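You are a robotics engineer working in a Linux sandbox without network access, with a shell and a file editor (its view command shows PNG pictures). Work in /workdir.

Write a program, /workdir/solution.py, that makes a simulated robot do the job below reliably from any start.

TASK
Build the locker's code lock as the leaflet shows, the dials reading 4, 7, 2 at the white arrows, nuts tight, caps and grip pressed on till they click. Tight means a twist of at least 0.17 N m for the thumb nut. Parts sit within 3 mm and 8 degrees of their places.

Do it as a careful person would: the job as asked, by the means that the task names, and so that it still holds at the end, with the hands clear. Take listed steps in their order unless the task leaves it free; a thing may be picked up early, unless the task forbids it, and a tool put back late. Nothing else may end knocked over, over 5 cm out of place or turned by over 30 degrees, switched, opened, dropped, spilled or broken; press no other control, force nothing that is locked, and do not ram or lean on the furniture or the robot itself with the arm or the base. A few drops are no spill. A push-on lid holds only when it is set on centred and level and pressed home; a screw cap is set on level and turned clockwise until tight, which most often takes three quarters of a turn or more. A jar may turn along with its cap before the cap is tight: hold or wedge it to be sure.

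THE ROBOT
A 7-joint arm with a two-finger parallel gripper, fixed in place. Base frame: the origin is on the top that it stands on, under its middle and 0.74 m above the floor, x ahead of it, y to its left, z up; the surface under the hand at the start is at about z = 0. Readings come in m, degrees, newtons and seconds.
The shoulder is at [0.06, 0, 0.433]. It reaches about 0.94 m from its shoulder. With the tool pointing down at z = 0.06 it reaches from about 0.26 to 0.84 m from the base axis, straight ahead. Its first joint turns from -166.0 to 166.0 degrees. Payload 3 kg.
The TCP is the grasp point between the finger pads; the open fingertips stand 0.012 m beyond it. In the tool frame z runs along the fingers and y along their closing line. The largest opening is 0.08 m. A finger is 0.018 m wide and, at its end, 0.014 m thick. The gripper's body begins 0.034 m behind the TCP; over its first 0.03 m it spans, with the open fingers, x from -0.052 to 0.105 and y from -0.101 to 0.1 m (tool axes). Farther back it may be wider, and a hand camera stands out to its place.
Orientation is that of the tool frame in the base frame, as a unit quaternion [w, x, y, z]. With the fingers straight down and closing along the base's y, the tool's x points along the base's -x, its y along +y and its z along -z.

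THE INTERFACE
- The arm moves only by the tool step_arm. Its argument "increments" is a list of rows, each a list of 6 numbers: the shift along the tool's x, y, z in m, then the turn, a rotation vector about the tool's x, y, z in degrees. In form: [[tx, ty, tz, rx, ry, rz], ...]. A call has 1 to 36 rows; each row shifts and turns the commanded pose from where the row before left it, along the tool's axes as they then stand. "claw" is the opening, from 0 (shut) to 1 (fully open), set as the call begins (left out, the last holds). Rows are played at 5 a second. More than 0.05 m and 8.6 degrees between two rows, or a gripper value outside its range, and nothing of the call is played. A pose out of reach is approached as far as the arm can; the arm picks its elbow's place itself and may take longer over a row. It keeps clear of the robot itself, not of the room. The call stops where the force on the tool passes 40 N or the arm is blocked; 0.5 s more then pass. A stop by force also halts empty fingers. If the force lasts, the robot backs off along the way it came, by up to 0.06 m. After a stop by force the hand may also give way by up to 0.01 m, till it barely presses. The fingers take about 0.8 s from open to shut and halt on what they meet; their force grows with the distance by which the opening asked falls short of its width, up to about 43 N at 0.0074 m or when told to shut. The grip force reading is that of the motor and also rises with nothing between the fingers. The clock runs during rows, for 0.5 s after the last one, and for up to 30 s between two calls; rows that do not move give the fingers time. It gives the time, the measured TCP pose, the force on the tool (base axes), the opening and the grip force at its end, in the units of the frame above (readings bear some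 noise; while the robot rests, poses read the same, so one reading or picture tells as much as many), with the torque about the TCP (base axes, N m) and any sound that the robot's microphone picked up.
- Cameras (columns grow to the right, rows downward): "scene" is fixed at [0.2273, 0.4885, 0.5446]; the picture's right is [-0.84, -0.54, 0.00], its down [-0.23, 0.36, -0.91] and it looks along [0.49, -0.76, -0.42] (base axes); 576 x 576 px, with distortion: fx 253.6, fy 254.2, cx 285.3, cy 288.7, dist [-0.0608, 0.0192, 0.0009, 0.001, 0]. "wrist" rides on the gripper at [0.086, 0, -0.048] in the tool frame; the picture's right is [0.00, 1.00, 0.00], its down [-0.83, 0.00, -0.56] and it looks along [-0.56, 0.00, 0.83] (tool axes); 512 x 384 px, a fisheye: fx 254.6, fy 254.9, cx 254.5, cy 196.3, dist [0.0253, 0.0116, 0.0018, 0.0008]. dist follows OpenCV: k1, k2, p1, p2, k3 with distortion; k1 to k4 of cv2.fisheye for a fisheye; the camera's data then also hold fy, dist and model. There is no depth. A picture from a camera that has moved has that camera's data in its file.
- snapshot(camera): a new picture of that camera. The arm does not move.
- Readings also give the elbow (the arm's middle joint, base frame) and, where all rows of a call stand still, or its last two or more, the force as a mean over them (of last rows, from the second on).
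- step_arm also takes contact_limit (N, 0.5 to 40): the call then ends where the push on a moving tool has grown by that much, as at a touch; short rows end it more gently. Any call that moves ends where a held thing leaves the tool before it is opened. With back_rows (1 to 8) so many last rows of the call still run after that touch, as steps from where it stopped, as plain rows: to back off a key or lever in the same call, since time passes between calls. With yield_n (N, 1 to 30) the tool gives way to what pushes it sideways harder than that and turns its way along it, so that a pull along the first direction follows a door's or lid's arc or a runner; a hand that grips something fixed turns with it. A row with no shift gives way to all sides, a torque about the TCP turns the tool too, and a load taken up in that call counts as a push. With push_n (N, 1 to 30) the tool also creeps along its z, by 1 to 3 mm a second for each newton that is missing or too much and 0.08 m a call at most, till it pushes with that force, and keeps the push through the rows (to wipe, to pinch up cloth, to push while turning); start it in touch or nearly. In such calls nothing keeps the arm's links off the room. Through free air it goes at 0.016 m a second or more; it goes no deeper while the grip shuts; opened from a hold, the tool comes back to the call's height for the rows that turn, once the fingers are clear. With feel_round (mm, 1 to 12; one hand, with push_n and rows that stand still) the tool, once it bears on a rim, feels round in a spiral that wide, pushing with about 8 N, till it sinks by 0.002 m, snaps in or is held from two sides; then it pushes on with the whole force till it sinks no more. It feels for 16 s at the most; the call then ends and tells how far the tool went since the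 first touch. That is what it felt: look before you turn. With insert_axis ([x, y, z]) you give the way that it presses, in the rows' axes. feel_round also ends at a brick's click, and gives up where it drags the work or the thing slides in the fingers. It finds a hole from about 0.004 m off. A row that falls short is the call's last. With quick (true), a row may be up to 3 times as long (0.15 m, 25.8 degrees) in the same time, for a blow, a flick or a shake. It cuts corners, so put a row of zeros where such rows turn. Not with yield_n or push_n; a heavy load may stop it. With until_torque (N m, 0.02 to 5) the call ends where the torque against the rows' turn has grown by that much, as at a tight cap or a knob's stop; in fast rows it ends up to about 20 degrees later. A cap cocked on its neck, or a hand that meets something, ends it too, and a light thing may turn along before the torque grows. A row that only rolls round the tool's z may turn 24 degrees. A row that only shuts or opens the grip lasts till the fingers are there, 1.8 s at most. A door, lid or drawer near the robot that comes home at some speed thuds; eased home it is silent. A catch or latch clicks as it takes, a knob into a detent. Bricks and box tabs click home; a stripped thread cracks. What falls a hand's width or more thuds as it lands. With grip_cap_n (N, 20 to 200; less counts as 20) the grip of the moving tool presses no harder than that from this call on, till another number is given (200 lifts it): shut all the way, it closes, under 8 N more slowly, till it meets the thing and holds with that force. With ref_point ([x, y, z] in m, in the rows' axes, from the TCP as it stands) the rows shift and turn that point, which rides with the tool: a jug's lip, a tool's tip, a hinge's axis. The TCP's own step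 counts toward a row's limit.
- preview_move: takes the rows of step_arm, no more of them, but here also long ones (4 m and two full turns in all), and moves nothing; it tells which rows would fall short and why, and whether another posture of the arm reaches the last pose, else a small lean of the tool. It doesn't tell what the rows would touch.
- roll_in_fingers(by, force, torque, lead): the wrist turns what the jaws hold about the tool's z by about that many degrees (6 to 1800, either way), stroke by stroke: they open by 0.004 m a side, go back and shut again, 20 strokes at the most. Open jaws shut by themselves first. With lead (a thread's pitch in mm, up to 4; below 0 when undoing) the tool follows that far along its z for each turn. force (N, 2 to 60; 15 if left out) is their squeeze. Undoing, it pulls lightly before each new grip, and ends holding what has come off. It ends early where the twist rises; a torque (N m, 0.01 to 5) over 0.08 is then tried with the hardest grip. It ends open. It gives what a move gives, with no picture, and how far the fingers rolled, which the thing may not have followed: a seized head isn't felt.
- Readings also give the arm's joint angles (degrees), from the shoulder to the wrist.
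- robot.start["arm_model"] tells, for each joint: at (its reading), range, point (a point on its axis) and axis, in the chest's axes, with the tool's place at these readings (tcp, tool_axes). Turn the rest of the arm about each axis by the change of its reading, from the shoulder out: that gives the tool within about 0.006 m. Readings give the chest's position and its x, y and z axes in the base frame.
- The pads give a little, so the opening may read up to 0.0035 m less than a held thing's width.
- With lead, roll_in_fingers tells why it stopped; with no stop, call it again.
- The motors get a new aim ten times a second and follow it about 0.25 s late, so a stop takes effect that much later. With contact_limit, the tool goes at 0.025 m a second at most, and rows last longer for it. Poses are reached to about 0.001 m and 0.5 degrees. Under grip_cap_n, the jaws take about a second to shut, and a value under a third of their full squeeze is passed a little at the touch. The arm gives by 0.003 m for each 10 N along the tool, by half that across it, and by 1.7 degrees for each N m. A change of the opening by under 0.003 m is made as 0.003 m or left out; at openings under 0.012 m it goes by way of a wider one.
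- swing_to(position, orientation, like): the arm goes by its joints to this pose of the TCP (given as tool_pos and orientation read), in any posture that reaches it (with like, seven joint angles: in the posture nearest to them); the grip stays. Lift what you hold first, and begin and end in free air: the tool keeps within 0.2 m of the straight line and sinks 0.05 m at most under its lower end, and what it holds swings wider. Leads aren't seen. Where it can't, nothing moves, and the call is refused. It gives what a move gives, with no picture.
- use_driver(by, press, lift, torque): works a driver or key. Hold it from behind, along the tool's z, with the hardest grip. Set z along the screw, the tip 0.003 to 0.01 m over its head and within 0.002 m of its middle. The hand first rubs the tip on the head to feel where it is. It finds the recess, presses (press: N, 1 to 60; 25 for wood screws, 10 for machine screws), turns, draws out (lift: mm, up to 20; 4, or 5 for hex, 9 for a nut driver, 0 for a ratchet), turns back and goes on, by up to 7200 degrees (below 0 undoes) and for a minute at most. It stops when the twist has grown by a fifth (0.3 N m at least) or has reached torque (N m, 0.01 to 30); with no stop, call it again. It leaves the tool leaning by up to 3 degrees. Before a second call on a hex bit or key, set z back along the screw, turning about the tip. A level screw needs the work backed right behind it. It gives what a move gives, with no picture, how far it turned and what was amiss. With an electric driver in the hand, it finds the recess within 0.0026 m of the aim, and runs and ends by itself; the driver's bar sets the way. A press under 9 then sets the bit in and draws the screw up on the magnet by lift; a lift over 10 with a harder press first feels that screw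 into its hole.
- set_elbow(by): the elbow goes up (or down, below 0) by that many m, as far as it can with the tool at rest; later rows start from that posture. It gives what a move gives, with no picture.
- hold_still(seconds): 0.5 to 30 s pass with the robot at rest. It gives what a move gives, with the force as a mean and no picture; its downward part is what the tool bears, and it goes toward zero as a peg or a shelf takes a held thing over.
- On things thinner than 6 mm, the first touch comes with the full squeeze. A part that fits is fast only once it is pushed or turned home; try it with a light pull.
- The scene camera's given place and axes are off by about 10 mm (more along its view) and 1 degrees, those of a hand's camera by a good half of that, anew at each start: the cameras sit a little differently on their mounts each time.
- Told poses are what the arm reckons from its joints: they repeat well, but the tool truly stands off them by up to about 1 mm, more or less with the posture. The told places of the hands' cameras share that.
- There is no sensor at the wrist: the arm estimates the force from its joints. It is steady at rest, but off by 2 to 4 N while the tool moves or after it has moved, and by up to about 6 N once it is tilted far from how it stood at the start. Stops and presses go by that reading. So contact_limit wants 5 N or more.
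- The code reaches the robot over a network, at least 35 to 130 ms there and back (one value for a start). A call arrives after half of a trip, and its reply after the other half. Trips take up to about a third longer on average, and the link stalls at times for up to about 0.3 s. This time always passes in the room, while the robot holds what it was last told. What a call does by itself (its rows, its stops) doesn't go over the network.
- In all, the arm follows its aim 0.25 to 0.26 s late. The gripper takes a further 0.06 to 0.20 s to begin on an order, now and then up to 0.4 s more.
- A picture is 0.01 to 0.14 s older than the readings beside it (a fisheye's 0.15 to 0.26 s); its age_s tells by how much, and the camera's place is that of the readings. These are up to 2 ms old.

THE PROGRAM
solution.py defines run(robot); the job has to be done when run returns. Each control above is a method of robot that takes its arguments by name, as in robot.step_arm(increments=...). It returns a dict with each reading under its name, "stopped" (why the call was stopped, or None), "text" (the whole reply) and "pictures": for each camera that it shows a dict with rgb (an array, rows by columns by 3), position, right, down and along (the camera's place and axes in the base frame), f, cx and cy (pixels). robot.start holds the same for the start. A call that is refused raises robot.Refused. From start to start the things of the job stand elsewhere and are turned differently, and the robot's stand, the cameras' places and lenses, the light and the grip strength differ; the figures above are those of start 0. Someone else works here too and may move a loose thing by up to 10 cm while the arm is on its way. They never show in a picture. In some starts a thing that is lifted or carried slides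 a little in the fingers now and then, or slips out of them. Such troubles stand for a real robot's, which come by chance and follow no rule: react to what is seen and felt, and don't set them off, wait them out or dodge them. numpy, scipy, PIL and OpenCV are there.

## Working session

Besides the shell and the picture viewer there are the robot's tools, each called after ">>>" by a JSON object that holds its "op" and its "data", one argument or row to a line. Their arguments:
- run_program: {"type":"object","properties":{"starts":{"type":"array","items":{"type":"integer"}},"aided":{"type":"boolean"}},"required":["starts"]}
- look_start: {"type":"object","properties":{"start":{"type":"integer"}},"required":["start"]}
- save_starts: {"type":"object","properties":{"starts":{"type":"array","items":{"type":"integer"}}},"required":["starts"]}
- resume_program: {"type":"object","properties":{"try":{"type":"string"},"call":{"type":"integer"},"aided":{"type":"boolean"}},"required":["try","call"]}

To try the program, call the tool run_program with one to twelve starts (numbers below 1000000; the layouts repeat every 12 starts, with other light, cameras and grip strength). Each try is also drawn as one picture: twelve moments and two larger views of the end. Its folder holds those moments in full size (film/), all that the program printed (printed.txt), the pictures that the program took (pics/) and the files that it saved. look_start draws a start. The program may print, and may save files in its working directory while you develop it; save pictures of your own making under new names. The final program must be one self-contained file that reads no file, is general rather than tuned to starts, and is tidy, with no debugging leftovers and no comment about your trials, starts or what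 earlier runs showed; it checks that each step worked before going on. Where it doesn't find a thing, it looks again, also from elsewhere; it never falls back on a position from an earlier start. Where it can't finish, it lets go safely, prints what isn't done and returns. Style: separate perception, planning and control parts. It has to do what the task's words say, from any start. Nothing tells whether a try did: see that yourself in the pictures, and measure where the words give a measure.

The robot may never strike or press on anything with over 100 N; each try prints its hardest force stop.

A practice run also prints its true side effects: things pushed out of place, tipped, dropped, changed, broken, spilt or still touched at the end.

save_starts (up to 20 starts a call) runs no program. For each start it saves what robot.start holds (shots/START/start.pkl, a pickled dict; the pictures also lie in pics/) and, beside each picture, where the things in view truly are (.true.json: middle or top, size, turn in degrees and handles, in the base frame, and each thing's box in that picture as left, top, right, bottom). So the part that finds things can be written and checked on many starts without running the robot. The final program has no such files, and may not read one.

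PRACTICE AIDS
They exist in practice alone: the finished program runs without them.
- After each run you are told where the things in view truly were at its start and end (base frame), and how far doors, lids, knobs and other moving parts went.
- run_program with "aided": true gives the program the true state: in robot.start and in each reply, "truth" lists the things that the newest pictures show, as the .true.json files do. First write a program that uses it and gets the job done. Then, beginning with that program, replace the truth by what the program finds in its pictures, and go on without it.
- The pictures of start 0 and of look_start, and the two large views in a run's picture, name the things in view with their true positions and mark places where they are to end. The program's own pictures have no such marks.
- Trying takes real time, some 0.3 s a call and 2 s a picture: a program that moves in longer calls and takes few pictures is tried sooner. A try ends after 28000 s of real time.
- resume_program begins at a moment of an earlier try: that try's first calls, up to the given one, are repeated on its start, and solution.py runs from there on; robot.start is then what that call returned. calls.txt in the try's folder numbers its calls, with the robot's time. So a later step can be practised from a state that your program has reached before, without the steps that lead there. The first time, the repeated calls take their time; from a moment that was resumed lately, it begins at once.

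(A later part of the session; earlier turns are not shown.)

```bash
cd /workdir && cat src/d_planning.py src/e_arm.py
```

```text
# ============================================================================ planning

SHOULDER = np.array([60.0, 0.0, 433.0])
UPPER_ARM, FOREARM, ELBOW_ASIDE, WRIST_BEHIND, WRIST_ASIDE = 316.0, 384.0, 82.5, 207.0, 88.0
LEAST_BEND = -31.0
STRETCH_RANGE = (218.0, 716.0)
HEADING_RANGE = (-108.0, 198.0)
TURNING_RANGE = (350.0, 620.0)
SWING_HEIGHT = 150.0
CAMERA_AT = (86.0, 0.0, -48.0)
PLINTH = Shape().block(-250, 145, -145, 228, 0, 105).barrel(100, 0, 500, at=SHOULDER[:2])
LEAFLET_SIDE = Shape().block(-900, 900, 0, 300, -500, 0)
LEAFLET_SIDE_AT = shift(y=BOARD[3] + 36) @ turn(x=65)
JAW_GAP = 5.0
HAND_CLEARANCE, LOAD_CLEARANCE = 9.0, 18.0
STEEP_LEANS = (-14, -8, 0, 8, 16, 24, 32, 40)


def tool_pose(place, heading, lean=0.0):
    """The tool with its camera looking along the heading, leaning so that the camera rises."""
    return shift(*place) @ turn(z=heading) @ turn(y=lean) @ np.diag([-1.0, 1.0, -1.0, 1.0])


def lean_of(tool):
    return 180 - tilt_of(tool)


def viewpoint(target, heading, lean, height, slant):
    """The tool's pose from which the camera sees the target from a height, slant off the vertical."""
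    eye = carry(shift(*target) @ turn(z=heading), (-height * np.tan(np.radians(slant)), 0, height))
    return tool_pose(eye - carry(tool_pose((0, 0, 0), heading, lean), CAMERA_AT), heading, lean)


def bearing_of(place):
    return np.degrees(np.arctan2(place[1] - SHOULDER[1], place[0] - SHOULDER[0]))


def distance_out(place):
    return length(place[:2] - SHOULDER[:2])


def place_at(bearing, distance, height):
    return carry(shift(*SHOULDER[:2]) @ turn(z=bearing), (distance, 0, height))


def heading_of(tool):
    """The tool's heading, counted in the turn that the last joint allows there."""
    middle = bearing_of(tool[:3, 3]) + np.mean(HEADING_RANGE)
    return middle + wrap(np.degrees(np.arctan2(-tool[0, 1], tool[1, 1])) - middle)


def twirl_of(tool):
    """The tool's heading, counted from the arm's bearing."""
    return heading_of(tool) - bearing_of(tool[:3, 3])


def turns_far(start, goal):
    return abs(twirl_of(goal) - twirl_of(start)) > 45


def moved_to(tool, place):
    """The tool at another place, turned as the arm's first joint turns it."""
    return shift(*place) @ turn(z=bearing_of(place) - bearing_of(tool[:3, 3])) @ shift(*-tool[:3, 3]) @ tool


def tool_for(joints):
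    """The tool's pose at the given joint angles."""
    return (shift(*SHOULDER) @ turn(z=joints[0]) @ turn(y=joints[1]) @ turn(z=joints[2]) @ shift(ELBOW_ASIDE, 0, UPPER_ARM)
            @ turn(y=joints[3]) @ shift(-ELBOW_ASIDE, 0, FOREARM) @ turn(z=joints[4]) @ turn(y=joints[5])
            @ shift(-WRIST_ASIDE, 0, WRIST_BEHIND) @ turn(z=joints[6]))


def posture_for(tool):
    """The joint angles, elbow up, for a tool that is about upright, and the wrist's distance from the shoulder."""
    flange = carry(tool, (0, 0, -WRIST_BEHIND)) - SHOULDER
    along = flange @ tool[:3, 2]
    across = np.sqrt(flange @ flange - along ** 2) - WRIST_ASIDE
    stretch, slope = np.hypot(along, across), np.degrees(np.arctan2(across, along))
    upper, fore = np.hypot(UPPER_ARM, ELBOW_ASIDE), np.hypot(FOREARM, ELBOW_ASIDE)

    def corner(near, far):
        """The angle between a link and the line from shoulder to wrist, its crank included."""
        cosine = (near ** 2 + stretch ** 2 - far ** 2) / (2 * near * stretch)
        return np.degrees(np.arccos(np.clip(cosine, -1, 1)) + np.arcsin(ELBOW_ASIDE / near))

    pitch, bend = 180 - slope - corner(upper, fore), slope - corner(fore, upper)
    return np.array([bearing_of(tool[:3, 3]), pitch, 0, 180 - pitch - bend, 0, bend, -twirl_of(tool)]), stretch


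def ease_of(tool):
    """One well within the arm's reach and its wrist's range, below zero outside them."""
    (*_, bend, roll), stretch = posture_for(tool)
    return min(1.0, (STRETCH_RANGE[1] - stretch) / 25, (stretch - STRETCH_RANGE[0]) / 40, (bend - LEAST_BEND) / 10,
               (-roll - HEADING_RANGE[0]) / 25, (HEADING_RANGE[1] + roll) / 15)


def path(corners, stride, swing=8.0):
    """Tool poses through the corners, without the first, on ways that curve round the robot's base."""
    poses = []
    for ends in zip(corners[:-1], corners[1:]):
        places = np.array([(bearing_of(tool[:3, 3]), distance_out(tool[:3, 3]), tool[2, 3]) for tool in ends])
        headings = np.array([heading_of(tool) for tool in ends])
        leans = np.array([untwist(inverse(tool_pose(tool[:3, 3], heading)) @ tool)[3:]
                          for tool, heading in zip(ends, headings)])
        span = length((places[1] - places[0]) * (np.radians(places[:, 1].max()), 1, 1))
        angle = np.hypot(headings[1] - headings[0], length(leans[1] - leans[0]))
        count = max(1, int(np.ceil(max(span / stride, angle / swing))))
        for share in np.arange(1, count + 1) / count:
            mix = np.array([1 - share, share])
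            poses.append(tool_pose(place_at(*(mix @ places)), mix @ headings) @ turn(*(mix @ leans)))
    return poses


def holds_of(kind, leans, tips):
    """The tool's poses, in a part's frame, in which it can hold the part."""
    holds = []
    for lean, place, heading in itertools.product(leans, kind.grasp_at, kind.headings or (0,)):
        sine, cosine = np.sin(np.radians(lean)), np.cos(np.radians(lean))
        height = tips + FINGER_TIP * cosine + FINGER_HALF_WIDTH * abs(sine)
        holds.append(shift(*place) @ turn(z=heading) @ tool_pose((7 * sine, 0, height), 0, lean))
    return holds


def centred(kind, held):
    """A part's pose in the tool's frame once the jaws have drawn it to their middle."""
    places = [carry(held, (*place, kind.tips)) for place in kind.grasp_at]
    return shift(y=-min(places, key=length)[1]) @ held


def wiggles(kind, tool, held, entered):
    """Tool poses to try where a part catches: shifts, mostly along the camera's view, and turns about the part."""
    ahead = turn(z=heading_of(tool))
    shifts = [shift(*carry(ahead, (x, y, 0))) @ tool for x, y in ((1.3, 0), (-1.3, 0), (0, 1.2), (0, -1.2), (2.5, 0), (-2.5, 0))]
    middle = levelled(tool @ held)
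    turns = [middle @ turn(z=yaw) @ inverse(middle) @ tool
             for yaw in (() if kind.round else (0.7, -0.7) if kind.long else (3, -3, 6, -6))]
    return turns + shifts[:4] if entered else shifts + turns


def facing(wheel, bolt):
    """A wheel's pose, turned a little so that its notch faces the nearest finger of the bolt."""
    x, y, _ = min(carry(inverse(wheel) @ bolt, [(x, 22, 0) for x, _ in PINS]), key=length)
    return wheel @ turn(z=np.clip(np.degrees(np.arctan2(x, -y)), -6, 6))


def alike(kind, pose):
    """The poses in which a part lies just as it does in this one."""
    return [pose @ turn(z=yaw) for yaw in (range(0, 360, 15) if kind.round else (0,))]


def best_first(rated):
    return [item for merit, item in sorted(rated, key=lambda pair: -pair[0]) if np.isfinite(merit)]


def around(place, reach):
    return place[0] - reach, place[0] + reach, place[1] - reach, place[1] + reach


class Bench:
    """What is known of the work place: the door, the parts built onto it, the loose ones and their battens."""

    def __init__(self, door):
        self.board = door
        self.door = Part(DOOR, door)
        self.built = []
        self.loose = []
        self.battens = {}
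        self.failed = []

    def things(self, skip=None):
        return [thing for thing in (self.door, *self.built, *self.loose, *self.battens.values()) if thing is not skip]

    def screens(self, skip=None):
        """The shapes that may hide a thing; the loose parts are left out, as they may have been moved."""
        return [(thing.kind.shape, thing.pose) for thing in (self.door, *self.built) if thing is not skip]

    def tops(self, skip=None):
        return np.vstack([carry(thing.pose, thing.kind.tops) for thing in self.things(skip)])

    def move_door(self, pose):
        change = levelled(pose) @ inverse(self.door.pose)
        for thing in (self.door, *self.built):
            thing.pose = change @ thing.pose

    def update(self, seen, judged):
        """Takes in the parts seen, in place of those that were judged anew or stood where they stand."""
        self.loose = [part for part in self.loose if part not in judged and not any(map(part.overlaps, seen))] + seen
        for part in seen:
            if part.kind in BATTENS and abs(part.place[2] - self.board[2, 3] - part.kind.rests[0]) < 3:
                self.battens.setdefault(part.kind, Part(BATTENS[part.kind], at_height(part.pose, self.board[2, 3])))

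    def lacks(self, kind):
        """Whether fewer parts of the kind are known than the leaflet takes."""
        return sum(part.kind is kind for part in self.built + self.loose) < sum(step.kind is kind for step in STEPS)

    def merit(self, tool, hand, tops):
        """How good a pose is for the hand among the things' tops; minus infinity if it won't do."""
        ease = ease_of(tool)
        if ease < 0:
            return -np.inf
        corners = carry(tool, hand.corners())
        near = tops[(length(tops[:, :2] - tool[:2, 3], axis=1) < 150) & (tops[:, 2] > corners[:, 2].min() - 12)]
        gap = min(hand.distance(carry(inverse(tool), near)).min(initial=12), PLINTH.distance(corners).min(),
                  LEAFLET_SIDE.distance(carry(inverse(self.board @ LEAFLET_SIDE_AT), corners)).min())
        failures = sum(length(other[:3, 3] - tool[:3, 3]) < 70 and abs(heading_of(other) - heading_of(tool)) < 25
                       for other in self.failed)
        return ease + gap / 6 - 1.5 * failures if gap > 0.3 else -np.inf

    def reaches(self, part, pose, holds, lift, heading):
        """For each hold of the part in this pose, the best pose of the tool and its merit, the heading being liked."""
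        hand, tops = hand_shape(part.kind.width + 2 * JAW_GAP), self.tops(part)
        for hold in holds:
            tools = [turned @ hold for turned in alike(part.kind, pose)]
            yield max(((self.merit(tool, hand, tops) - abs(heading_of(tool) - heading) / 400, tool)
                       for tool in tools if ease_of(shift(z=lift) @ tool) >= 0),
                      key=lambda pair: pair[0], default=(-np.inf, None))

    def takes(self, part, holds, heading):
        """The ways to take the part up: merit, hold and the tool's pose."""
        return [(merit - lean_of(hold) / 16, hold, tool)
                for hold, (merit, tool) in zip(holds, self.reaches(part, part.pose, holds, 25, heading)) if np.isfinite(merit)]

    def transfer(self, part, takes, goal):
        """The best pair of tool poses that takes the part up in one of these ways and sets it at the goal, or None."""
        ends = self.reaches(part, goal, [hold for _, hold, _ in takes], 35, bearing_of(goal[:3, 3]) + np.mean(HEADING_RANGE))
        plans = best_first([(start + end, (up, down)) for (start, _, up), (end, down) in zip(takes, ends)])
        return plans[0] if plans else None

    def grasp_for(self, part, step, heading):
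        """The best pair of tool poses that takes the part to the step's seat, or None."""
        takes = self.takes(part, holds_of(part.kind, part.kind.leans, part.kind.tips), heading)
        return self.transfer(part, takes, self.door.pose @ step.seat)

    def free_spots(self, part):
        """Poses on the bare board in which the part could lie, clear of all things, the handiest first."""
        kind, others = part.kind, self.things(part)
        tops = np.vstack([carry(other.pose, other.kind.tops) for other in others if other.kind is not DOOR]
                         + [carry(self.door.pose, grid(-130, 130, -75, 75, 10))])
        rated = []
        for place in carry(self.board, grid(*(np.array(BOARD) + (30, -30, 25, -25)), 20)):
            awkward = max(abs(distance_out(place) - 500) - 130, 0)
            if awkward > 70 or length(tops[:, :2] - place[:2], axis=1).min() < 28:
                continue
            for yaw in (0,) if kind.round else range(0, 360, 30):
                pose = shift(*place) @ turn(z=yaw_of(self.board) + yaw)
                x, y, _ = carry(inverse(self.board) @ pose, kind.foot).T
                edge = min(x.min() - BOARD[0], BOARD[1] - x.max(), y.min() - BOARD[2], BOARD[3] - y.max())
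                gap = kind.shape.distance(carry(inverse(pose), tops) * (1, 1, 0) + (0, 0, 3)).min()
                if edge > 10 and gap > 15:
                    rated.append((min(gap, 45) / 15 + min(edge, 30) / 30 - awkward / 30 - length(place - part.place) / 150, pose))
        return best_first(rated)

    def awkward_takes(self, part, heading):
        """The ways to take a part from far off or from a tight corner: with a leaning tool, or by its upper edge."""
        kind = part.kind
        return (self.takes(part, holds_of(kind, STEEP_LEANS, kind.lowest_tips), heading)
                or self.takes(part, holds_of(kind, STEEP_LEANS, max(kind.lowest_tips, kind.face - 5)), heading))

    def way_aside(self, part, step, heading):
        """A spot on the board from which the part can go to its seat, and the tool poses that take it there; or None."""
        takes, there = self.awkward_takes(part, heading), part.pose
        for spot in self.free_spots(part)[:150] if takes else ():
            plan = self.transfer(part, takes, spot)
            part.pose = spot
            onward = plan and self.grasp_for(part, step, heading)
            part.pose = there
            if onward:
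                return spot, *plan
        return None

    def in_the_way(self, part, heading):
        """The loose neighbour that keeps the hand from the part; the part itself if there is none."""
        others = sorted((other for other in self.loose if other is not part), key=lambda other: length(other.place - part.place))
        for other in () if self.awkward_takes(part, heading) else others[:3]:
            self.loose.remove(other)
            freed = self.awkward_takes(part, heading)
            self.loose.append(other)
            if freed:
                return other
        return part

    def way_down(self, part, held):
        """A spot on the board for the part in the hand and the tool's pose there, or None."""
        hand, tops = hand_shape(part.kind.width + 2 * JAW_GAP), self.tops()
        for spot in self.free_spots(part):
            for pose in alike(part.kind, spot):
                if self.merit(pose @ inverse(held), hand, tops) > 1:
                    return pose, pose @ inverse(held)
        return None

    def views(self, target, height, slants, heading):
        """Tool poses from which to look at the target; the first slant and the heading are preferred."""
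        hand, tops, rated = hand_shape(FULL_OPENING), self.tops(), []
        for slant, lean, swing in itertools.product(slants, (0, 15, 30, 40), range(-180, 180, 20)):
            if 14 <= slant + lean <= 45:
                tool = viewpoint(target, heading + swing, lean, height + 0.9 * lean, slant)
                rated.append((self.merit(tool, hand, tops) - lean / 30 - abs(slant - slants[0]) / 6 - abs(swing) / 200, tool))
        return best_first(rated)

    def turning_place(self, tool):
        """The nearest place at which the hand has room and reach to turn round."""
        place = tool[:3, 3]
        place = place_at(bearing_of(place), np.clip(distance_out(place), *TURNING_RANGE), place[2])
        x, y, z = carry(inverse(self.board), place)
        return carry(self.board, (x, min(y, BOARD[3] - 105), z))

    def swing_pose(self, tool, height):
        """An upright pose near the tool's, from or to which the arm can swing by its joints."""
        place = self.turning_place(at_height(tool, height))
        return tool_pose(place, bearing_of(place) + twirl_of(tool))

    def clear_heights(self, tools, load=None):
        """The heights at which the tool passes over all things; load holds a carried part's points in its frame."""
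        tops, body = self.tops(), hand_shape(FULL_OPENING).corners()
        ground = self.board[2, 3] + (BOLT.height + 8 if load is None else 0)
        reach = FULL_OPENING / 2 + 15 if load is None else min(abs(load[:, 1]).max(), FULL_OPENING / 2) + 15
        tips = list(itertools.product((-FINGER_HALF_WIDTH, FINGER_HALF_WIDTH), (-reach, reach), [FINGER_TIP]))
        heights = []
        for tool in tools:
            apart, needs = length(tops[:, :2] - tool[:2, 3], axis=1), []
            for points in (body[body[:, 2] <= -34], tips) + (() if load is None else (load,)):
                offsets = carry(tool, points) - tool[:3, 3]
                under = tops[apart < length(offsets[:, :2], axis=1).max() + 12, 2]
                clearance = LOAD_CLEARANCE if points is load else HAND_CLEARANCE
                needs.append(under.max(initial=ground) + clearance - offsets[:, 2].min())
            heights.append(max(needs))
        return np.array(heights)

    def route(self, start, goal, load=None):
        """Tool poses on a way over all things. A part is carried low, and turned where there is room."""
        place = self.turning_place(start)
        turning = [moved_to(start, place), moved_to(goal, place)] if turns_far(start, goal) else []
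        line = [start, *path([start, *turning, goal], 30.0 if load is None else 15.0)]
        rows = np.arange(len(line))
        straight = np.array([tool[2, 3] for tool in line])
        if load is not None:
            straight[1:-1] = 0
        needs = np.maximum(self.clear_heights(line, load), straight)
        heights = (needs - 18 * np.maximum(abs(rows - rows[:, None]) - 1, 0)).max(1)
        return [*map(at_height, line, heights), goal]
# ============================================================================ control

TOUCH, NUDGE = 6.0, 12.0
ATTEMPTS = 8
PRESSES = (18.0, 30.0)
NUT_TWIST, NUT_STROKE, NUT_STROKES = 0.17, 200.0, 22


class Arm:
    """Moves the tool through poses and keeps the latest readings."""

    def __init__(self, robot):
        self.robot = robot
        self.heard = ''
        self.note(robot.start)

    def note(self, reply):
        w, x, y, z = reply['orientation']
        self.pose = shift(*(1000 * np.array(reply['tool_pos'])))
        self.pose[:3, :3] = Rotation.from_quat([x, y, z, w]).as_matrix()
        self.joints = np.array(reply['joint angles'], float)
        self.opening = 1000 * reply['opening']
        self.gripping = reply['gripper_force'] > 10
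        self.torque = reply['torque'][2]
        self.stopped = reply['stopped']
        self.heard += ' '.join(line for line in reply['text'].splitlines() if line.startswith('heard'))

    def call(self, control, **arguments):
        try:
            self.note(getattr(self.robot, control)(**arguments))
        except self.robot.Refused as refusal:
            raise Setback(f'the robot refused a move: {refusal}') from refusal

    @property
    def skew(self):
        """How far the upper arm or the forearm has rolled out of the arm's usual posture."""
        return abs(self.joints[[2, 4]]).max()

    def off(self, goal):
        return length(self.pose[:3, 3] - goal[:3, 3])

    def follow(self, poses, **options):
        """Plays the poses, one a row. Tells whether the arm went through without a stop."""
        for first in range(0, max(len(poses) - 1, 1), 35):
            chain = [self.pose, *poses[first:first + 36]]
            steps = [untwist(inverse(before) @ after).round(4) for before, after in zip(chain, chain[1:])]
            self.call('step_arm', increments=[(step / (1000, 1000, 1000, 1, 1, 1)).tolist() for step in steps], **options)
            if self.stopped:
                return False
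        return True

    def move(self, *goals, stride=35.0, rest=1, **options):
        """Goes through the goals, by at most stride a row."""
        return self.follow(path([self.pose, *goals], stride) + [goals[-1]] * rest, **options)

    def travel(self, *goals, **options):
        """Goes through free air and comes to rest at the last goal, the elbow up."""
        self.move(*goals, rest=4, **options)
        if not self.stopped and 20 < abs(self.joints[2]) and self.skew < 80:
            self.call('set_elbow', by=0.2)
        if not self.stopped and 1.5 < self.off(goals[-1]) < 15:
            self.move(goals[-1], rest=4)
        if self.stopped or self.off(goals[-1]) > 3:
            raise Setback(self.stopped or 'the arm fell short')

    def swing(self, goal):
        """Goes by the joints, and so into the arm's usual posture; a skewed arm goes in stages."""
        start, (end, _) = self.joints, posture_for(goal)
        count = 1 + int(self.skew / 50)
        for stage in range(1, count + 1):
            joints = start + (end - start) * stage / count
            tool = goal if stage == count else tool_for(joints)
            x, y, z, w = Rotation.from_matrix(tool[:3, :3]).as_quat()
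            self.call('swing_to', position=(tool[:3, 3] / 1000).tolist(), orientation=[w, x, y, z], like=joints.tolist())
            if self.stopped:
                raise Setback(self.stopped)

    def lower(self, goal, above):
        """Lines up over the goal and goes down to it till the tool meets something. Returns the height left."""
        for height, stride in ((above + 4, 10), (above, 2.5)):
            if not self.move(shift(z=height) @ goal, stride=stride):
                raise Setback(self.stopped)
        return self.sink(goal, TOUCH)

    def sink(self, goal, limit):
        self.move(goal, stride=3, contact_limit=limit)
        return self.pose[2, 3] - goal[2, 3]

    def rise(self, height):
        self.move(shift(z=height) @ self.pose, stride=8)

    def push(self, force, **options):
        """Presses straight down with a force."""
        down = carry(inverse(self.pose), self.pose[:3, 3] - (0, 0, 1))
        self.follow([self.pose] * 12, push_n=force, insert_axis=down.tolist(), **options)

    def roll(self, angle, pace):
        """Rolls about the tool's axis, clockwise for an angle above zero."""
        angles = np.linspace(0, angle, 1 + int(np.ceil(abs(angle) / pace)))[1:]
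        if not self.follow([self.pose @ turn(z=reached) for reached in (*angles, angle)]):
            raise Setback(self.stopped)

    def jaws(self, opening):
        self.follow([self.pose] * 5, claw=min(opening / FULL_OPENING, 1.0))
```

```bash
cd /workdir && cat src/f_job.py
```

```text
class Job:
    """Goes through the leaflet's steps, checking each one and mending what goes wrong."""

    def __init__(self, robot):
        self.arm, self.eyes = Arm(robot), Eyes(robot)
        self.bench = None
        self.part = None
        self.held = None
        self.seated = {}
        self.fast = set()
        self.done = []

    # ------------------------------------------------------------------ moving and looking

    def load(self):
        return None if self.held is None else carry(self.held, self.part.kind.foot)

    def withdraw(self):
        """Rises straight up till the hand and what it holds are clear of all things."""
        arm = self.arm
        height = self.bench.clear_heights([arm.pose], self.load())[0]
        arm.move(at_height(arm.pose, max(height, arm.pose[2, 3])), stride=12)

    def swing_round(self, goal):
        """Takes the empty hand up and swings it to a pose near the goal."""
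        arm, bench = self.arm, self.bench
        height = SWING_HEIGHT + 1.5 * max(arm.skew - 60, 0)
        arm.move(*bench.route(arm.pose, bench.swing_pose(arm.pose, max(height, arm.pose[2, 3]))))
        if arm.stopped or arm.pose[2, 3] < height - 10:
            self.withdraw()
            arm.travel(at_height(arm.pose, height))
        arm.swing(bench.swing_pose(goal, max(height, goal[2, 3])))

    def go(self, goal, **options):
        """Travels to the goal over all things, with whatever is in the hand."""
        arm = self.arm
        try:
            if self.held is None and (arm.skew > 40 or turns_far(arm.pose, goal)):
                self.swing_round(goal)
            arm.travel(*self.bench.route(arm.pose, goal, self.load()), **options)
        except Setback:
            if self.held is None:
                self.bench.failed.append(goal)
            raise

    def look(self):
        return self.eyes.look(self.arm.pose, self.arm.opening)

    def look_at(self, target, height, slants, swing=0.0):
        """A picture of the target, taken with the empty hand wide open."""
        for rise in (0, 40, -25):
            views = self.bench.views(target, height + rise, slants, heading_of(self.arm.pose) + swing)
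            if views:
                self.go(views[0], claw=1.0)
                return self.look()
        raise Setback('there is no place to look from')

    def find_door(self):
        """Finds the door from afar, then calibrates the hand's camera on it."""
        arm = self.arm
        rough, _ = spot_door(self.eyes.overview(), (100, 900, -700, 700))
        places = [rough[:3, 3], *(place_at(bearing, 480, 0) for bearing in (0, 50, -50))]
        for place, swing in itertools.product(places, (0, 60)):
            arm.travel(at_height(arm.pose, 340), claw=1.0)
            arm.swing(at_height(viewpoint(place, bearing_of(place) + swing, 15, 300, 5), 340))
            door = locate_door(self.look(), around(place, 300))
            if door is None:
                continue
            self.bench = Bench(door)
            arm.swing(self.bench.swing_pose(tool_pose(door[:3, 3], heading_of(arm.pose)), 2 * SWING_HEIGHT))
            views = [view for x, heading in ((-100, 90), (100, 90), (0, 180), (100, 270), (-100, 270), (0, 0))
                     for view in self.bench.views(carry(door, (x, 0, 20)), 170, (22, 14, 35), yaw_of(door) + heading)[:1]]
            pictures = []
            for view in sorted(views, key=heading_of):
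                self.go(view)
                pictures.append(self.look())
            door = self.eyes.calibrate(pictures, door)
            if door is not None:
                self.bench = Bench(door)
                return
        raise Setback('the door was not found')

    def find_door_again(self):
        """Finds the door, with all that is built onto it, after it has been shifted."""
        bench = self.bench
        built = [(part.kind.shape, inverse(bench.door.pose) @ part.pose) for part in bench.built]
        for swing in (0, 120, -120):
            picture = self.look_at(bench.door.place, 250, (14, 24, 0), swing)
            door = locate_door(picture, around(bench.door.place, 300), built)
            if door is not None:
                bench.move_door(at_height(door, bench.door.place[2]))
                return

    def review(self, picture, box):
        """Brings the list of loose parts up to date with what a picture shows in a box of the board's frame."""
        bench = self.bench
        screens = bench.screens()
        judged = [part for part in bench.loose if in_view(picture, part, screens)]
        bench.update(spot_parts(picture, bench.board, box, screens, judged), judged)

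    def survey(self, kinds):
        """Looks over the board, and again from elsewhere, till all parts of the kinds are known."""
        bench = self.bench
        rounds = ((250, 0, grid(-280, 280, 30, 30, 280)), (190, 180, grid(-340, 340, -55, 115, 170)))
        for height, swing, spots in rounds:
            targets = list(carry(bench.board, spots))
            while targets and any(map(bench.lacks, kinds)):
                targets.sort(key=lambda target: length(target - self.arm.pose[:3, 3]))
                with contextlib.suppress(Setback):
                    self.review(self.look_at(targets.pop(0), height, (24, 14, 35), swing), np.array(BOARD) + (-20, 20, -20, 20))

    def inspect(self, part):
        """Looks at a part from straight above; returns it as it is found there."""
        bench, kind = self.bench, part.kind
        for swing in (0, 120):
            picture = self.look_at(part.place, 170 if kind.long else 125, (0, 8, -8, 16, -16, 25), swing)
            self.review(picture, around(carry(inverse(bench.board), part.place), 60 + kind.radius))
            part = next((other for other in bench.loose if other.kind is kind and length(other.place - part.place) < 15), None)
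            if part is None:
                raise Setback(f'the {kind.name} is no longer where it was seen')
            pose = orient(picture, part, bench.screens()) if kind in (WHEEL, DIAL) else part.pose
            if pose is not None:
                part.pose = pose
                return part
        raise Setback(f'the turn of the {kind.name} could not be read')

    def see_door(self, picture, seat, screens=()):
        """Brings the door's pose up to date, most exactly at a seat; the screens may hide some of it."""
        bench = self.bench
        pose, quality = refine(picture, DOOR.shape, bench.door.pose, (0.4, 0.4, 0.15, 0.05, 0.05, 0.2), (7, 5, 4, 3, 2, 1.5, 1.5),
                               bench.screens(bench.door) + list(screens), bench.door.pose @ seat)
        if quality < 0.55:
            raise DoorMoved('the door is not where it was')
        bench.move_door(levelled(pose @ seat) @ inverse(seat))

    # ------------------------------------------------------------------ handling

    def reach_round(self, part, tool, proud=0.0):
        """Lowers the open jaws over a part, which may stand proud of its place."""
        arm, kind = self.arm, part.kind
        if arm.lower(tool, kind.height + proud - kind.lowest_tips + 2) > 2.5 and arm.sink(tool, TOUCH) > 2.5 or arm.off(tool) > 4:
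            self.bench.failed.append(tool)
            raise Setback(f'the fingers met something beside the {kind.name}')
        if arm.stopped:
            arm.rise(1)

    def hover(self, part, tool):
        """Takes the open jaws to just over a grasp of a part. Returns a picture from there."""
        kind = part.kind
        self.go(shift(z=kind.height - kind.lowest_tips + 10) @ tool, claw=(kind.width + 2 * JAW_GAP) / FULL_OPENING)
        return self.look()

    def grasp(self, part, tool):
        """Takes a loose part with the tool at this pose, after a last look at it."""
        kind, picture = part.kind, self.hover(part, tool)
        pose, quality = fit_standing(picture, part, self.bench.screens(), self.bench.board)
        if quality < kind.least - 0.1 or length(pose[:2, 3] - part.place[:2]) > 5:
            raise Setback(f'the {kind.name} has been moved')
        tool, part.pose = pose @ inverse(part.pose) @ tool, pose
        self.reach_round(part, tool)
        self.arm.jaws(0)
        self.bench.loose.remove(part)
        self.part, self.held = part, centred(kind, inverse(self.arm.pose) @ pose)
        self.check_grip(kind)

    def check_grip(self, kind):
        if not -4 < self.arm.opening - kind.width < 2:
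            raise Setback(f'the {kind.name} is not in the fingers as it should be')

    def see_held(self, picture):
        """Measures how the part sits in the fingers."""
        kind = self.part.kind
        self.check_grip(kind)
        held, quality = fit_held(picture, kind, self.held)
        if quality < kind.least - 0.15 or tilt_of(held @ inverse(self.held)) > 5:
            raise Setback(f'the {kind.name} has shifted in the fingers')
        self.held = held

    def let_go(self):
        """Opens the jaws a little and lifts them clear."""
        self.arm.jaws(self.arm.opening + 9)
        self.held = None
        self.withdraw()

    def set_down(self, spot, tool):
        """Puts the part in the hand on a spot of the board."""
        part = self.part
        self.go(shift(z=LOAD_CLEARANCE) @ tool)
        self.check_grip(part.kind)
        self.arm.sink(shift(z=-3) @ tool, TOUCH)
        part.pose = at_height(levelled(self.arm.pose @ self.held), spot[2, 3])
        self.bench.loose.append(part)
        self.let_go()
        return part

    def set_aside(self, part):
        """Shifts a part to a spot from which it can go to its seat."""
        step = next(step for step in STEPS if step.kind is part.kind and step not in self.seated)
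        way = self.bench.way_aside(part, step, heading_of(self.arm.pose))
        if way is None:
            raise Setback(f'the {part.kind.name} lies where it cannot be taken')
        spot, up, down = way
        self.grasp(part, up)
        return self.set_down(spot, down)

    def pick_up(self, step):
        """Takes a part for the step, first shifting it or a neighbour if need be. Returns the tool's pose at the seat."""
        bench, kind = self.bench, step.kind
        self.survey([kind])
        parts = [part for part in bench.loose if part.kind is kind]
        if not parts:
            raise Setback(f'no {kind.name} was found')
        part = min(parts, key=lambda part: length(part.place - bench.door.place))
        for _ in range(3):
            part = self.inspect(part)
            plan = bench.grasp_for(part, step, heading_of(self.arm.pose))
            if plan is not None:
                self.grasp(part, plan[0])
                return plan[1]
            other = bench.in_the_way(part, heading_of(self.arm.pose))
            self.set_aside(part if other is part else self.inspect(other))
        raise Setback(f'there is no way to take the {kind.name} to its seat')

    # ------------------------------------------------------------------ placing

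    def seat_of(self, step):
        """Where the step's part belongs; the grip goes with the bolt, which has some play."""
        if step.kind is GRIP:
            return self.seated[STEPS[0]].pose @ inverse(BOLT_SEAT) @ step.seat
        return self.bench.door.pose @ step.seat

    def aim(self, step, tool):
        """Holds the part over its seat and looks. Returns the tool's pose with the part seated."""
        self.go(shift(z=step.rise + LOAD_CLEARANCE) @ tool)
        picture = self.look()
        self.see_held(picture)
        in_hand = [(step.kind.shape, picture.tool @ self.held)]
        self.see_door(picture, step.seat, in_hand)
        bolt = self.seated.get(STEPS[0])
        if step.kind is GRIP:
            bolt.pose = fit_post(picture, self.bench.door.pose @ BOLT_SEAT, self.bench.screens(bolt) + in_hand)
        goal = self.seat_of(step)
        if step.kind is WHEEL:
            bolt.pose = fit_bolt(picture, bolt.pose, self.bench.screens(bolt) + in_hand)
            goal = facing(goal, bolt.pose)
        if not step.kind.round:
            tool = turn(z=yaw_of(goal) - yaw_of(tool @ self.held)) @ tool
        return shift(*(goal[:3, 3] - (tool @ self.held)[:3, 3])) @ tool

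    def insert(self, step, tool):
        """Lowers the part into its place, feeling about where it catches. Tells whether it went in."""
        arm, kind = self.arm, step.kind
        deep = shift(z=-2) @ tool
        left = arm.lower(deep, step.rise + 4) - 2
        for _ in range(3):
            if left > kind.proud + 1.5:
                left = arm.sink(deep, NUDGE) - 2
            if left <= kind.proud + 1.5:
                return True
            for trial in wiggles(kind, deep, self.held, left < step.rise - 1.4):
                arm.move(at_height(trial, arm.pose[2, 3] + 2), stride=3)
                now = arm.sink(trial, TOUCH) - 2
                self.check_grip(kind)
                if now < left - 1.2:
                    deep, left = trial, now
                    break
            else:
                break
        if left > kind.proud + 1.5:
            arm.move(at_height(deep, arm.pose[2, 3] + 1), stride=3)
            arm.push(NUDGE, feel_round=4)
        return arm.pose[2, 3] - tool[2, 3] <= kind.proud + 1.5

    def straighten(self, step, pose):
        """Turns the part in the jaws from its pose to that of its seat; the bolt is shifted too."""
        seat, start = self.seat_of(step), shift(*pose[:3, 3])
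        end = shift(*seat[:2, 3], pose[2, 3]) if step.kind is BOLT else start
        self.arm.move(end @ turn(z=yaw_of(seat) - yaw_of(pose)) @ inverse(start) @ self.arm.pose, rest=3)

    def place(self, step):
        """Takes a part and sets it on its seat."""
        kind, tool = step.kind, self.pick_up(step)
        for _ in range(2):
            tool = self.aim(step, tool)
            if self.insert(step, tool):
                break
        else:
            raise Setback(f'{step.name} would not go in')
        self.check_grip(kind)
        if kind in (WHEEL, DIAL):
            self.straighten(step, self.arm.pose @ self.held)
        self.part.pose = self.seat_of(step)
        self.seated[step] = self.part
        self.bench.built.append(self.part)
        self.let_go()

    # ------------------------------------------------------------------ fastening

    def try_twist(self, angle):
        """Turns on in small steps. Returns the torque read where the nut's corners press the jaws apart."""
        arm, readings = self.arm, []
        for _ in range(10):
            arm.roll(angle / 10, 8)
            readings.append((arm.opening, arm.torque))
        openings, torques = np.transpose(readings)
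        start = np.argmax(openings[2:] - openings[:-2])
        return torques[start:start + 3].mean()

    def stroke(self):
        """Grips the nut and turns. Returns the angle turned and, if the nut stood fast, the torque read."""
        arm = self.arm
        arm.jaws(0)
        self.check_grip(NUT)
        narrowest = arm.opening
        for turned in np.linspace(0, NUT_STROKE, 5)[1:]:
            arm.roll(NUT_STROKE / 4, 13)
            narrowest = min(narrowest, arm.opening)
            if arm.opening > narrowest + 0.3:
                return turned + 40, self.try_twist(40)
        return NUT_STROKE, None

    def screw_on(self, step):
        """Runs the nut down its stud, stroke by stroke, and tightens it. Tells whether the twist was enough."""
        arm, nut, idle = self.arm, self.seated[step], []

        def grasp_pose():
            place = carry(self.seat_of(step), (0, 0, NUT.tips + FINGER_TIP + 1.5))
            return tool_pose(place, bearing_of(place) + np.mean(HEADING_RANGE))

        self.see_door(self.hover(nut, shift(z=NUT.proud) @ grasp_pose()), step.seat)
        self.reach_round(nut, grasp_pose(), NUT.proud)
        arm.roll(-NUT_STROKE / 2, 20)
        for _ in range(NUT_STROKES):
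            turned, torque = self.stroke()
            arm.jaws(NUT.width + 2 * JAW_GAP)
            idle.append(arm.torque)
            arm.roll(-turned, 20)
            if torque is not None and torque - np.mean(idle) > NUT_TWIST + 0.02:
                print(f'{step.name} stands a twist of {torque - np.mean(idle):.2f} N m')
                return True
        return False

    def press_on(self, step):
        """Presses a cap or the grip home with the shut fingertips. Tells whether it clicked."""
        arm, kind = self.arm, step.kind
        over = tool_pose(carry(self.seat_of(step), (0, 0, kind.face + FINGER_TIP)), heading_of(arm.pose))
        self.go(shift(z=12) @ over, claw=0.0)
        arm.lower(shift(z=-2) @ over, kind.proud + 5)
        for force in PRESSES:
            if 'snap' not in arm.heard:
                arm.push(force)
        if 'snap' not in arm.heard:
            arm.move(shift(z=-8) @ arm.pose, stride=0.7)
        arm.push(TOUCH)
        arm.rise(6)
        return 'snap' in arm.heard

    # ------------------------------------------------------------------ checking

    def see_seated(self, step, swing):
        """The pose in which the step's part is seen to sit, or None."""
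        bench, kind, part = self.bench, step.kind, self.seated[step]
        picture = self.look_at(part.place, 170 if kind.long else 125, (30, 22, 38) if kind.round else (0, 8, 16), swing)
        self.see_door(picture, step.seat)
        spreads = (1 if kind is GRIP else 0.3,) * 2 + (3, 0.01, 0.01) if kind.round else (2, 2, 0.3, 0.01, 0.01)
        pose, quality = max((fit_part(picture, Part(kind, shift(z=lift) @ self.seat_of(step)), bench.screens(part), spreads)
                             for lift in {0, kind.proud / 2, kind.proud}), key=lambda fit: fit[1])
        if quality < kind.least - 0.1:
            return None
        return orient(picture, Part(kind, pose), bench.screens(part)) if kind in (WHEEL, DIAL) else pose

    def trim(self, step):
        """Takes hold of a seated part and sets it straight."""
        bench, part = self.bench, self.seated[step]
        plan = bench.grasp_for(part, step, heading_of(self.arm.pose))
        if plan is not None:
            tool = inverse(bench.door.pose) @ plan[0]
            self.see_door(self.hover(part, shift(z=10) @ plan[0]), step.seat)
            self.reach_round(part, bench.door.pose @ tool)
            self.arm.jaws(0)
            self.straighten(step, part.pose)
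            self.let_go()

    def confirm(self, step):
        """Checks by eye, from other sides too, that the part sits in its place, and mends it if not."""
        part, kind, seen = self.seated[step], step.kind, []
        for swing in (0, 120, -120):
            pose = self.see_seated(step, swing)
            if pose is None:
                continue
            error = untwist(inverse(self.seat_of(step)) @ pose)
            if step.askew(error) and not seen:
                part.pose = pose if kind is BOLT else self.seat_of(step) @ turn(z=error[5])
                self.trim(step)
            elif step.fulfilled(error):
                part.pose = pose
                return
            seen.append(pose)
        if kind.round and seen:
            self.fast.discard(step)
        elif len(seen) > 1 or not seen and self.lies_loose(step):
            self.unseat(step, seen)
        raise Setback(f'{step.name} is not seen in its place')

    def lies_loose(self, step):
        """Whether a part that was set on its seat is found elsewhere."""
        bench, part = self.bench, self.seated[step]
        bench.built.remove(part)
        self.survey([part.kind])
        found = not bench.lacks(part.kind)
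        bench.built.append(part)
        return found

    def unseat(self, step, poses):
        """Counts a part as loose again, at the last of the poses in which it was seen."""
        self.bench.built.remove(self.seated.pop(step))
        self.bench.loose += [Part(step.kind, pose) for pose in poses[-1:]]
        self.fast.discard(step)

    # ------------------------------------------------------------------ the whole job

    def fit(self, step):
        """Carries a step through from wherever it stands."""
        if step not in self.seated:
            self.arm.heard = ''
            self.place(step)
        if step.kind.round and step not in self.fast:
            fast = self.screw_on(step) if step.kind is NUT else 'snap' in self.arm.heard or self.press_on(step)
            self.withdraw()
            if not fast:
                raise Setback(f'{step.name} is not fast yet')
            self.fast.add(step)
        self.confirm(step)

    def free_hand(self):
        """Sets down what the hand holds and lifts it clear."""
        arm = self.arm
        if self.held is not None and arm.opening > 5:
            self.withdraw()
            way = self.bench.way_down(self.part, self.held)
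            if way is None:
                raise Setback(f'there is no room to set the {self.part.kind.name} down')
            self.set_down(*way)
        elif arm.opening > 5 and arm.gripping:
            self.let_go()
        self.held = None
        self.withdraw()

    def persist(self, step):
        """Tries a step several times over. Tells whether it is done."""
        setback = None
        for _ in range(ATTEMPTS):
            try:
                if setback is not None:
                    self.free_hand()
                if isinstance(setback, DoorMoved):
                    self.find_door_again()
                self.fit(step)
                return True
            except Setback as trouble:
                setback = trouble
                print(f'{step.name}: {trouble}')
        return False

    def build(self):
        self.find_door()
        self.survey(KINDS)
        for step in STEPS[len(self.done):]:
            if not self.persist(step):
                return
            self.done.append(step)
        for step in STEPS:
            if step.kind is DIAL and not self.persist(step):
                self.done.remove(step)

    def finish(self):
        """Lets go safely, takes the hand clear and tells how the job stands."""
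        if self.bench is not None:
            for _ in range(3):
                with contextlib.suppress(Setback):
                    self.free_hand()
                    self.go(self.bench.swing_pose(self.arm.pose, SWING_HEIGHT + 50))
                    break
        missing = [step.name for step in STEPS if step not in self.done]
        print('Not done: ' + ', '.join(missing) if missing else 'The lock is built.')


def run(robot):
    job = Job(robot)
    try:
        job.build()
    except Setback as setback:
        print(setback)
    job.finish()
```

```bash
cd /workdir && cat dev/log.py dev/x11.py dev/off.py dev/ed.py dev/show.py dev/sum.py; cat dev/resume.txt
```

```text
# ---------------------------------------------------------------- dev hooks
import pickle, os, time, traceback
LOG = open('log.txt', 'w')
def fmt(v): return ' '.join('%.1f' % x for x in np.ravel(v))
_print = print
def log(*a): _print(*a, file=LOG, flush=True)
def print(*a): _print(*a); log('  PRINT', *a)
N = {'pic': 0, 'call': 0, 'time': 0}
_look = Eyes.look
def look(self, tool, opening):
    p = _look(self, tool, opening); N['call'] += 1; N['pic'] += 1
    import sys
    f = sys._getframe(2); name = f.f_code.co_name
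    if name in ('look_at', 'hover'): name = f.f_back.f_code.co_name
    pickle.dump({'data': p.data, 'opening': p.opening, 'tool': p.tool, 'pose': p.pose}, open('p%d.pkl' % N['pic'], 'wb'))
    log('  pic', N['pic'], name, 'c%d' % N['call'], 'J', ' '.join('%.0f' % j for j in N.get('J', ())))
    return p
Eyes.look = look
_note = Arm.note
def note(self, reply):
    _note(self, reply); self.reply = reply; N['call'] += 1; N['time'] = reply['time']; N['J'] = reply['joint angles']
    heard = [l for l in reply['text'].splitlines() if l.startswith('heard')]
    if heard or (self.stopped and 'changed by as much' not in self.stopped): log('    !! t%.0f' % N['time'], self.stopped, heard, 'op %.1f' % self.opening, 'at', fmt(self.pose[:3, 3]))
Arm.note = note
def tl(T): return '%s h%.0f(rel %.0f) lean %.0f' % (fmt(T[:3, 3]), heading_of(T), heading_of(T) - bearing_of(T[:3, 3]), lean_of(T))
_travel = Arm.travel
def travel(self, *goals, **o):
    b = self.pose; jb = self.reply.get('joint angles')
    try: _travel(self, *goals, **o)
    except Setback as e:
        log('    TRAVEL', e, 'from', tl(b), jb, 'to', tl(goals[-1]), 'at', tl(self.pose), self.reply['text'][:600].replace('\n', ' | ')); raise
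Arm.travel = travel
_fit_held = fit_held
def fit_held(picture, kind, held):
    T, q = _fit_held(picture, kind, held); log('    held', fmt(held[:3, 3]), 'change', fmt(untwist(T @ inverse(held))), 'q %.2f' % q); return T, q
_sink = Arm.sink
def sink(self, goal, limit):
    r = _sink(self, goal, limit); log('    sink', limit, 'err', fmt(self.pose[:3, 3] - goal[:3, 3]), 'F', fmt(self.reply['wrist_force']), 'stop' if self.stopped else ''); return r
Arm.sink = sink
_push = Arm.push
def push(self, force, **o):
    b = self.pose; _push(self, force, **o); log('    push', force, o, fmt(self.pose[:3, 3] - b[:3, 3]), 'F', fmt(self.reply['wrist_force']))
Arm.push = push
_refine = refine
def refine(picture, shape, pose, spreads, windows=(4, 3, 2, 1.5, 1.5), screens=(), pivot=None):
    import sys
    T, q = _refine(picture, shape, pose, spreads, windows, screens, pivot)
    name = sys._getframe(1).f_code.co_name
    if name.startswith('see_'):
        pv = pose if pivot is None else pivot
        log('   ', name, fmt(untwist(inverse(pv) @ T @ inverse(pose) @ pv)), 'q %.2f' % q)
    return T, q
_fit_part = fit_part
def fit_part(picture, part, *a, **k):
    import sys
    T, q = _fit_part(picture, part, *a, **k)
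    name = sys._getframe(1).f_code.co_name
    if name == '<genexpr>': name = sys._getframe(2).f_code.co_name
    if name not in ('spot_parts', 'orient', '<listcomp>'): log('    fit', name, fmt(untwist(inverse(part.pose) @ T)), 'q %.2f' % q)
    return T, q
_orient = orient
def orient(picture, part, screens):
    T = _orient(picture, part, screens); log('    orient', T is not None and fmt(untwist(inverse(part.pose) @ T))); return T
_update = Bench.update
def update(self, seen, judged):
    old = list(self.loose); _update(self, seen, judged)
    def d(p): return '%s(%s)' % (p.kind.name, ' '.join('%.0f' % v for v in carry(inverse(self.board), p.place)))
    def diff(A, B): return [d(p) for p in A if not any(o.kind is p.kind and length(o.place - p.place) < 6 for o in B)]
    if diff(old, self.loose) or diff(self.loose, old): log('    gone', diff(old, self.loose), 'new', diff(self.loose, old))
Bench.update = update
ALL = {k.name: k for k in (*KINDS, DOOR)}
def pack(ps): return [(p.kind.name if p.kind.name in ALL else ('b' if p.kind is BATTENS[BOLT] else 'c'), p.pose) for p in ps]
def unpack(ps): return [Part({**ALL, 'b': BATTENS[BOLT], 'c': BATTENS[COVER]}[n], T) for n, T in ps]
_fit = Job.fit
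def fit(self, step):
    b = self.bench; i = STEPS.index(step)
    if not os.path.exists('state%d.pkl' % i):
        pickle.dump((self.eyes.mounts, self.eyes.correction, b.board, b.door.pose, pack(b.loose), pack(b.built), pack(b.battens.values())), open('state%d.pkl' % i, 'wb'))
    log('STEP', i, step.name, 'call~%d t %.1f' % (N['call'], N['time']))
    try: _fit(self, step)
    except Setback as e:
        log('  SETBACK', e); raise
Job.fit = fit
_post = fit_post
def fit_post(picture, bolt, screens):
    T = _post(picture, bolt, screens); log('    post', fmt(untwist(inverse(bolt) @ T))); return T
_roll = Arm.roll
RL = []
def roll(self, angle, pace):
    _roll(self, angle, pace)
    if angle > 0: RL.append('%.1f/%.2f' % (self.opening, self.torque))
    else: log('    rolls', ' '.join(RL), 'at', fmt(self.pose[:3, 3]), 'J', ' '.join('%.0f' % j for j in self.joints)); RL.clear()
Arm.roll = roll
_facing = facing
def facing(wheel, bolt):
    T = _facing(wheel, bolt); log('    facing %.1f' % wrap(yaw_of(T) - yaw_of(wheel))); return T
_trim = Job.trim
def trim(self, step): log('    TRIM'); _trim(self, step)
Job.trim = trim
_aside = Job.set_aside
def set_aside(self, part): log('    ASIDE', part.kind.name); return _aside(self, part)
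Job.set_aside = set_aside
_swing = Arm.swing
def swing(self, goal):
    j = self.joints; _swing(self, goal)
    if abs(j[[2, 4]]).max() > 60 or self.skew > 15 or self.off(goal) > 3: log('    SWING from', fmt(j), 'to', fmt(self.joints), 'off %.1f' % self.off(goal))
Arm.swing = swing
_run = run
def run(robot):
    if os.path.exists('/workdir/dev/resume.txt') and robot.start['time'] > 0:
        f = open('/workdir/dev/resume.txt').read().strip(); i = int(f.split('state')[-1].split('.')[0])
        def find_door(self):
            self.eyes.mounts, self.eyes.correction, board, door, loose, built, battens = pickle.load(open(f, 'rb'))
            b = self.bench = Bench(board); b.door.pose = door; b.loose, b.built, b.battens = unpack(loose), unpack(built), {(BOLT if p.kind is BATTENS[BOLT] else COVER): p for p in unpack(battens)}
            self.done = STEPS[:i]; self.seated = dict(zip(STEPS, b.built)); self.fast = {s for s in self.done if s.kind.round}
        Job.find_door = find_door
    try: _run(robot)
    except Exception:
        log(traceback.format_exc()); print('CRASH', traceback.format_exc()[-300:])

DROPS = [(WHEEL, -127, 20, 55, 0), (WHEEL, -200, -90, 0, 1), (WHEEL, -30, 0, 78, 0), (DIAL, 125, 35, 55, 0), (DIAL, 60, 140, 0, 1), (DIAL, 110, -105, 0, 1),
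         (CAP, 110, -25, 60, 0), (CAP, 250, -90, 0, 1), (CAP, -60, -105, 0, 1), (NUT, -105, -45, 60, 0), (NUT, -100, 140, 0, 1), (GRIP, -330, -80, 0, 1)]
def build(self):
    self.find_door(); b = self.bench; arm = self.arm
    for kind, x, y, z, tip in DROPS:
        try:
            self.survey([])
            part = self.inspect(min((p for p in b.loose if p.kind is kind), key=lambda p: length(p.place - b.door.place)))
            for lean in ((32, 24, 16, 0) if tip else (0, 8, 16)):
                takes = b.takes(part, holds_of(kind, (lean,), kind.tips), heading_of(arm.pose))
                if takes: break
            up = max(takes, key=lambda t: t[0])[2]
            self.grasp(part, up)
            place = carry(b.board, (x, y, z))
            if tip: tools = [tool_pose(place + (0, 0, 75), bearing_of(place) + h, lean - 88) for h in range(-60, 150, 15)]
            else: tools = [shift(*place) @ turn(z=h) @ inverse(self.held) for h in range(0, 360, 15)]
            hand, tops = hand_shape(50), b.tops()
            self.go(max(tools, key=lambda t: b.merit(t, hand, tops) - abs(heading_of(t) - heading_of(up)) / 500))
            log('DROP', kind.name, x, y, 'lean', lean, 'tilt %.0f' % tilt_of(arm.pose @ self.held))
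            arm.jaws(70); self.held = None; arm.rise(50)
            target = carry(b.board, (x, y, 10))
            self.look_at(target, 190, (0, 8, 16, 25)); self.look_at(target, 150, (28, 20, 35), 120)
        except Setback as e:
            log('  SETBACK', e); self.free_hand()
    pickle.dump((self.eyes.mounts, self.eyes.correction, b.board, b.door.pose, pack(b.loose), pack(b.built), pack(b.battens.values())), open('state0.pkl', 'wb'))
    for t in carry(b.board, grid(-280, 280, -60, 120, 180)): self.look_at(t, 220, (14, 24, 0))
Job.build = build
import glob,pickle,sys,time,json
from PIL import Image
for f in sorted(glob.glob('/workdir/src/[a-z]_*.py')): exec(compile(open(f).read(),f,'exec'))
M0=shift(86,0,-47.15);M0[:3,:3]=Rotation.from_matrix([[0,-.8268,-.5625],[1,0,0],[0,-.5625,.8268]]).as_matrix()
def wp(data,opening=80,mount=None):
    p=Picture(data,opening);p.tool=p.told@inverse(M0);p.pose=p.tool@(M0 if mount is None else mount);return p
def L(run,n,mount=None):
    d=pickle.load(open(f'/workdir/runs/{run}/{n}.pkl','rb'));return wp(d['r']['pictures']['wrist'],d['last']['opening']*1000,mount)
def draw(p,items,scale=3,at=None,size=(400,300)):
    if at is not None:
        c=p.pixels(np.array(at,float));M=np.array([[scale,0,size[0]/2-c[0]*scale],[0,scale,size[1]/2-c[1]*scale]])
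    else: M=np.array([[scale,0,0],[0,scale,0.]]);size=tuple(int(v*scale) for v in p.image.shape[1::-1])
    im=cv2.warpAffine(p.data['rgb'],M,tuple(size),flags=cv2.INTER_CUBIC)
    for sh,T in items:
        P,_=sh.edges(carry(inverse(T),p.eye));uv=p.pixels(carry(T,P))
        for u in uv@M[:,:2].T+M[:,2]:
            if np.all(np.abs(u)<1e4):cv2.circle(im,(int(u[0]*16),int(u[1]*16)),11,(255,0,255),-1,cv2.LINE_AA,4)
    return im
def sheet(ims,cols,name='/tmp/l1.png'):
    ims=list(ims);ims+=[ims[0]*0]*(-len(ims)%cols)
    Image.fromarray(np.vstack([np.hstack(ims[i:i+cols]) for i in range(0,len(ims),cols)])).save(name)
np.set_printoptions(precision=2,suppress=True,linewidth=160)
def P(run,n):
    d=pickle.load(open(glob.glob(f'/workdir/runs/{run}*')[0]+f'/{n}.pkl','rb'));p=Picture(d['data'],d['opening']);p.tool=d['tool'];p.pose=d['pose'];return p
def S(run,n):
    return pickle.load(open(glob.glob(f'/workdir/runs/{run}*')[0]+f'/state{n}.pkl','rb'))
LAY=[(BOLT, -315, 120, 6, 0), (COVER, 260, 155, 8, 0), (WHEEL, -190, -40, 0, 50), (WHEEL, -190, 30, 0, -35), (WHEEL, -190, 100, 0, 100),
 (DIAL, 190, 60, 0, 20), (DIAL, 260, 60, 0, -80), (DIAL, 330, 60, 0, 130), (CAP, 190, -15, 0, 0), (CAP, 250, -15, 0, 0), (CAP, 310, -15, 0, 0),
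 (NUT, -270, 40, 0, 0), (NUT, -335, 40, 0, 0), (GRIP, -270, -30, 0, 0)]
def C(s,n):
    door,mount,told=pickle.load(open('/workdir/dev/cal18.pkl','rb'))[s]
    p=P(f'018_start{s}',n);p.tool=p.told@inverse(told);p.pose=p.tool@mount;return p,door
def sub(p,a,b):
    p='/workdir/src/'+p if '/' not in p else p
    s=open(p).read(); assert s.count(a)==1,(p,s.count(a),a); open(p,'w').write(s.replace(a,b))
def between(p,a,b,new):
    p='/workdir/src/'+p if '/' not in p else p
    s=open(p).read(); i=s.index(a); j=len(s) if b is None else s.index(b,i+1); open(p,'w').write(s[:i]+new+s[j:])
exec(open('/workdir/dev/off.py').read())
ims=[]
for n in sys.argv[2:]:
    p=P(sys.argv[1],'p'+n); ims.append(p.data['rgb'])
sheet(ims,3 if len(ims)>4 else 2)
import sys,re,glob
for d in sorted(glob.glob('/workdir/runs/%s*'%sys.argv[1])):
    print('==',d.split('/')[-1]); step=''
    for l in open(d+'/log.txt'):
        l=l.rstrip()
        if l.startswith('STEP'): step=l; continue
        if re.search(sys.argv[2] if len(sys.argv)>2 else 'PRINT|TRAVEL|Trace|push|left the tool|thud',l):
            if step: print(step); step=''
            print(l[:int(sys.argv[3]) if len(sys.argv)>3 else 170])
/workdir/runs/030_start50/state0.pkl
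```

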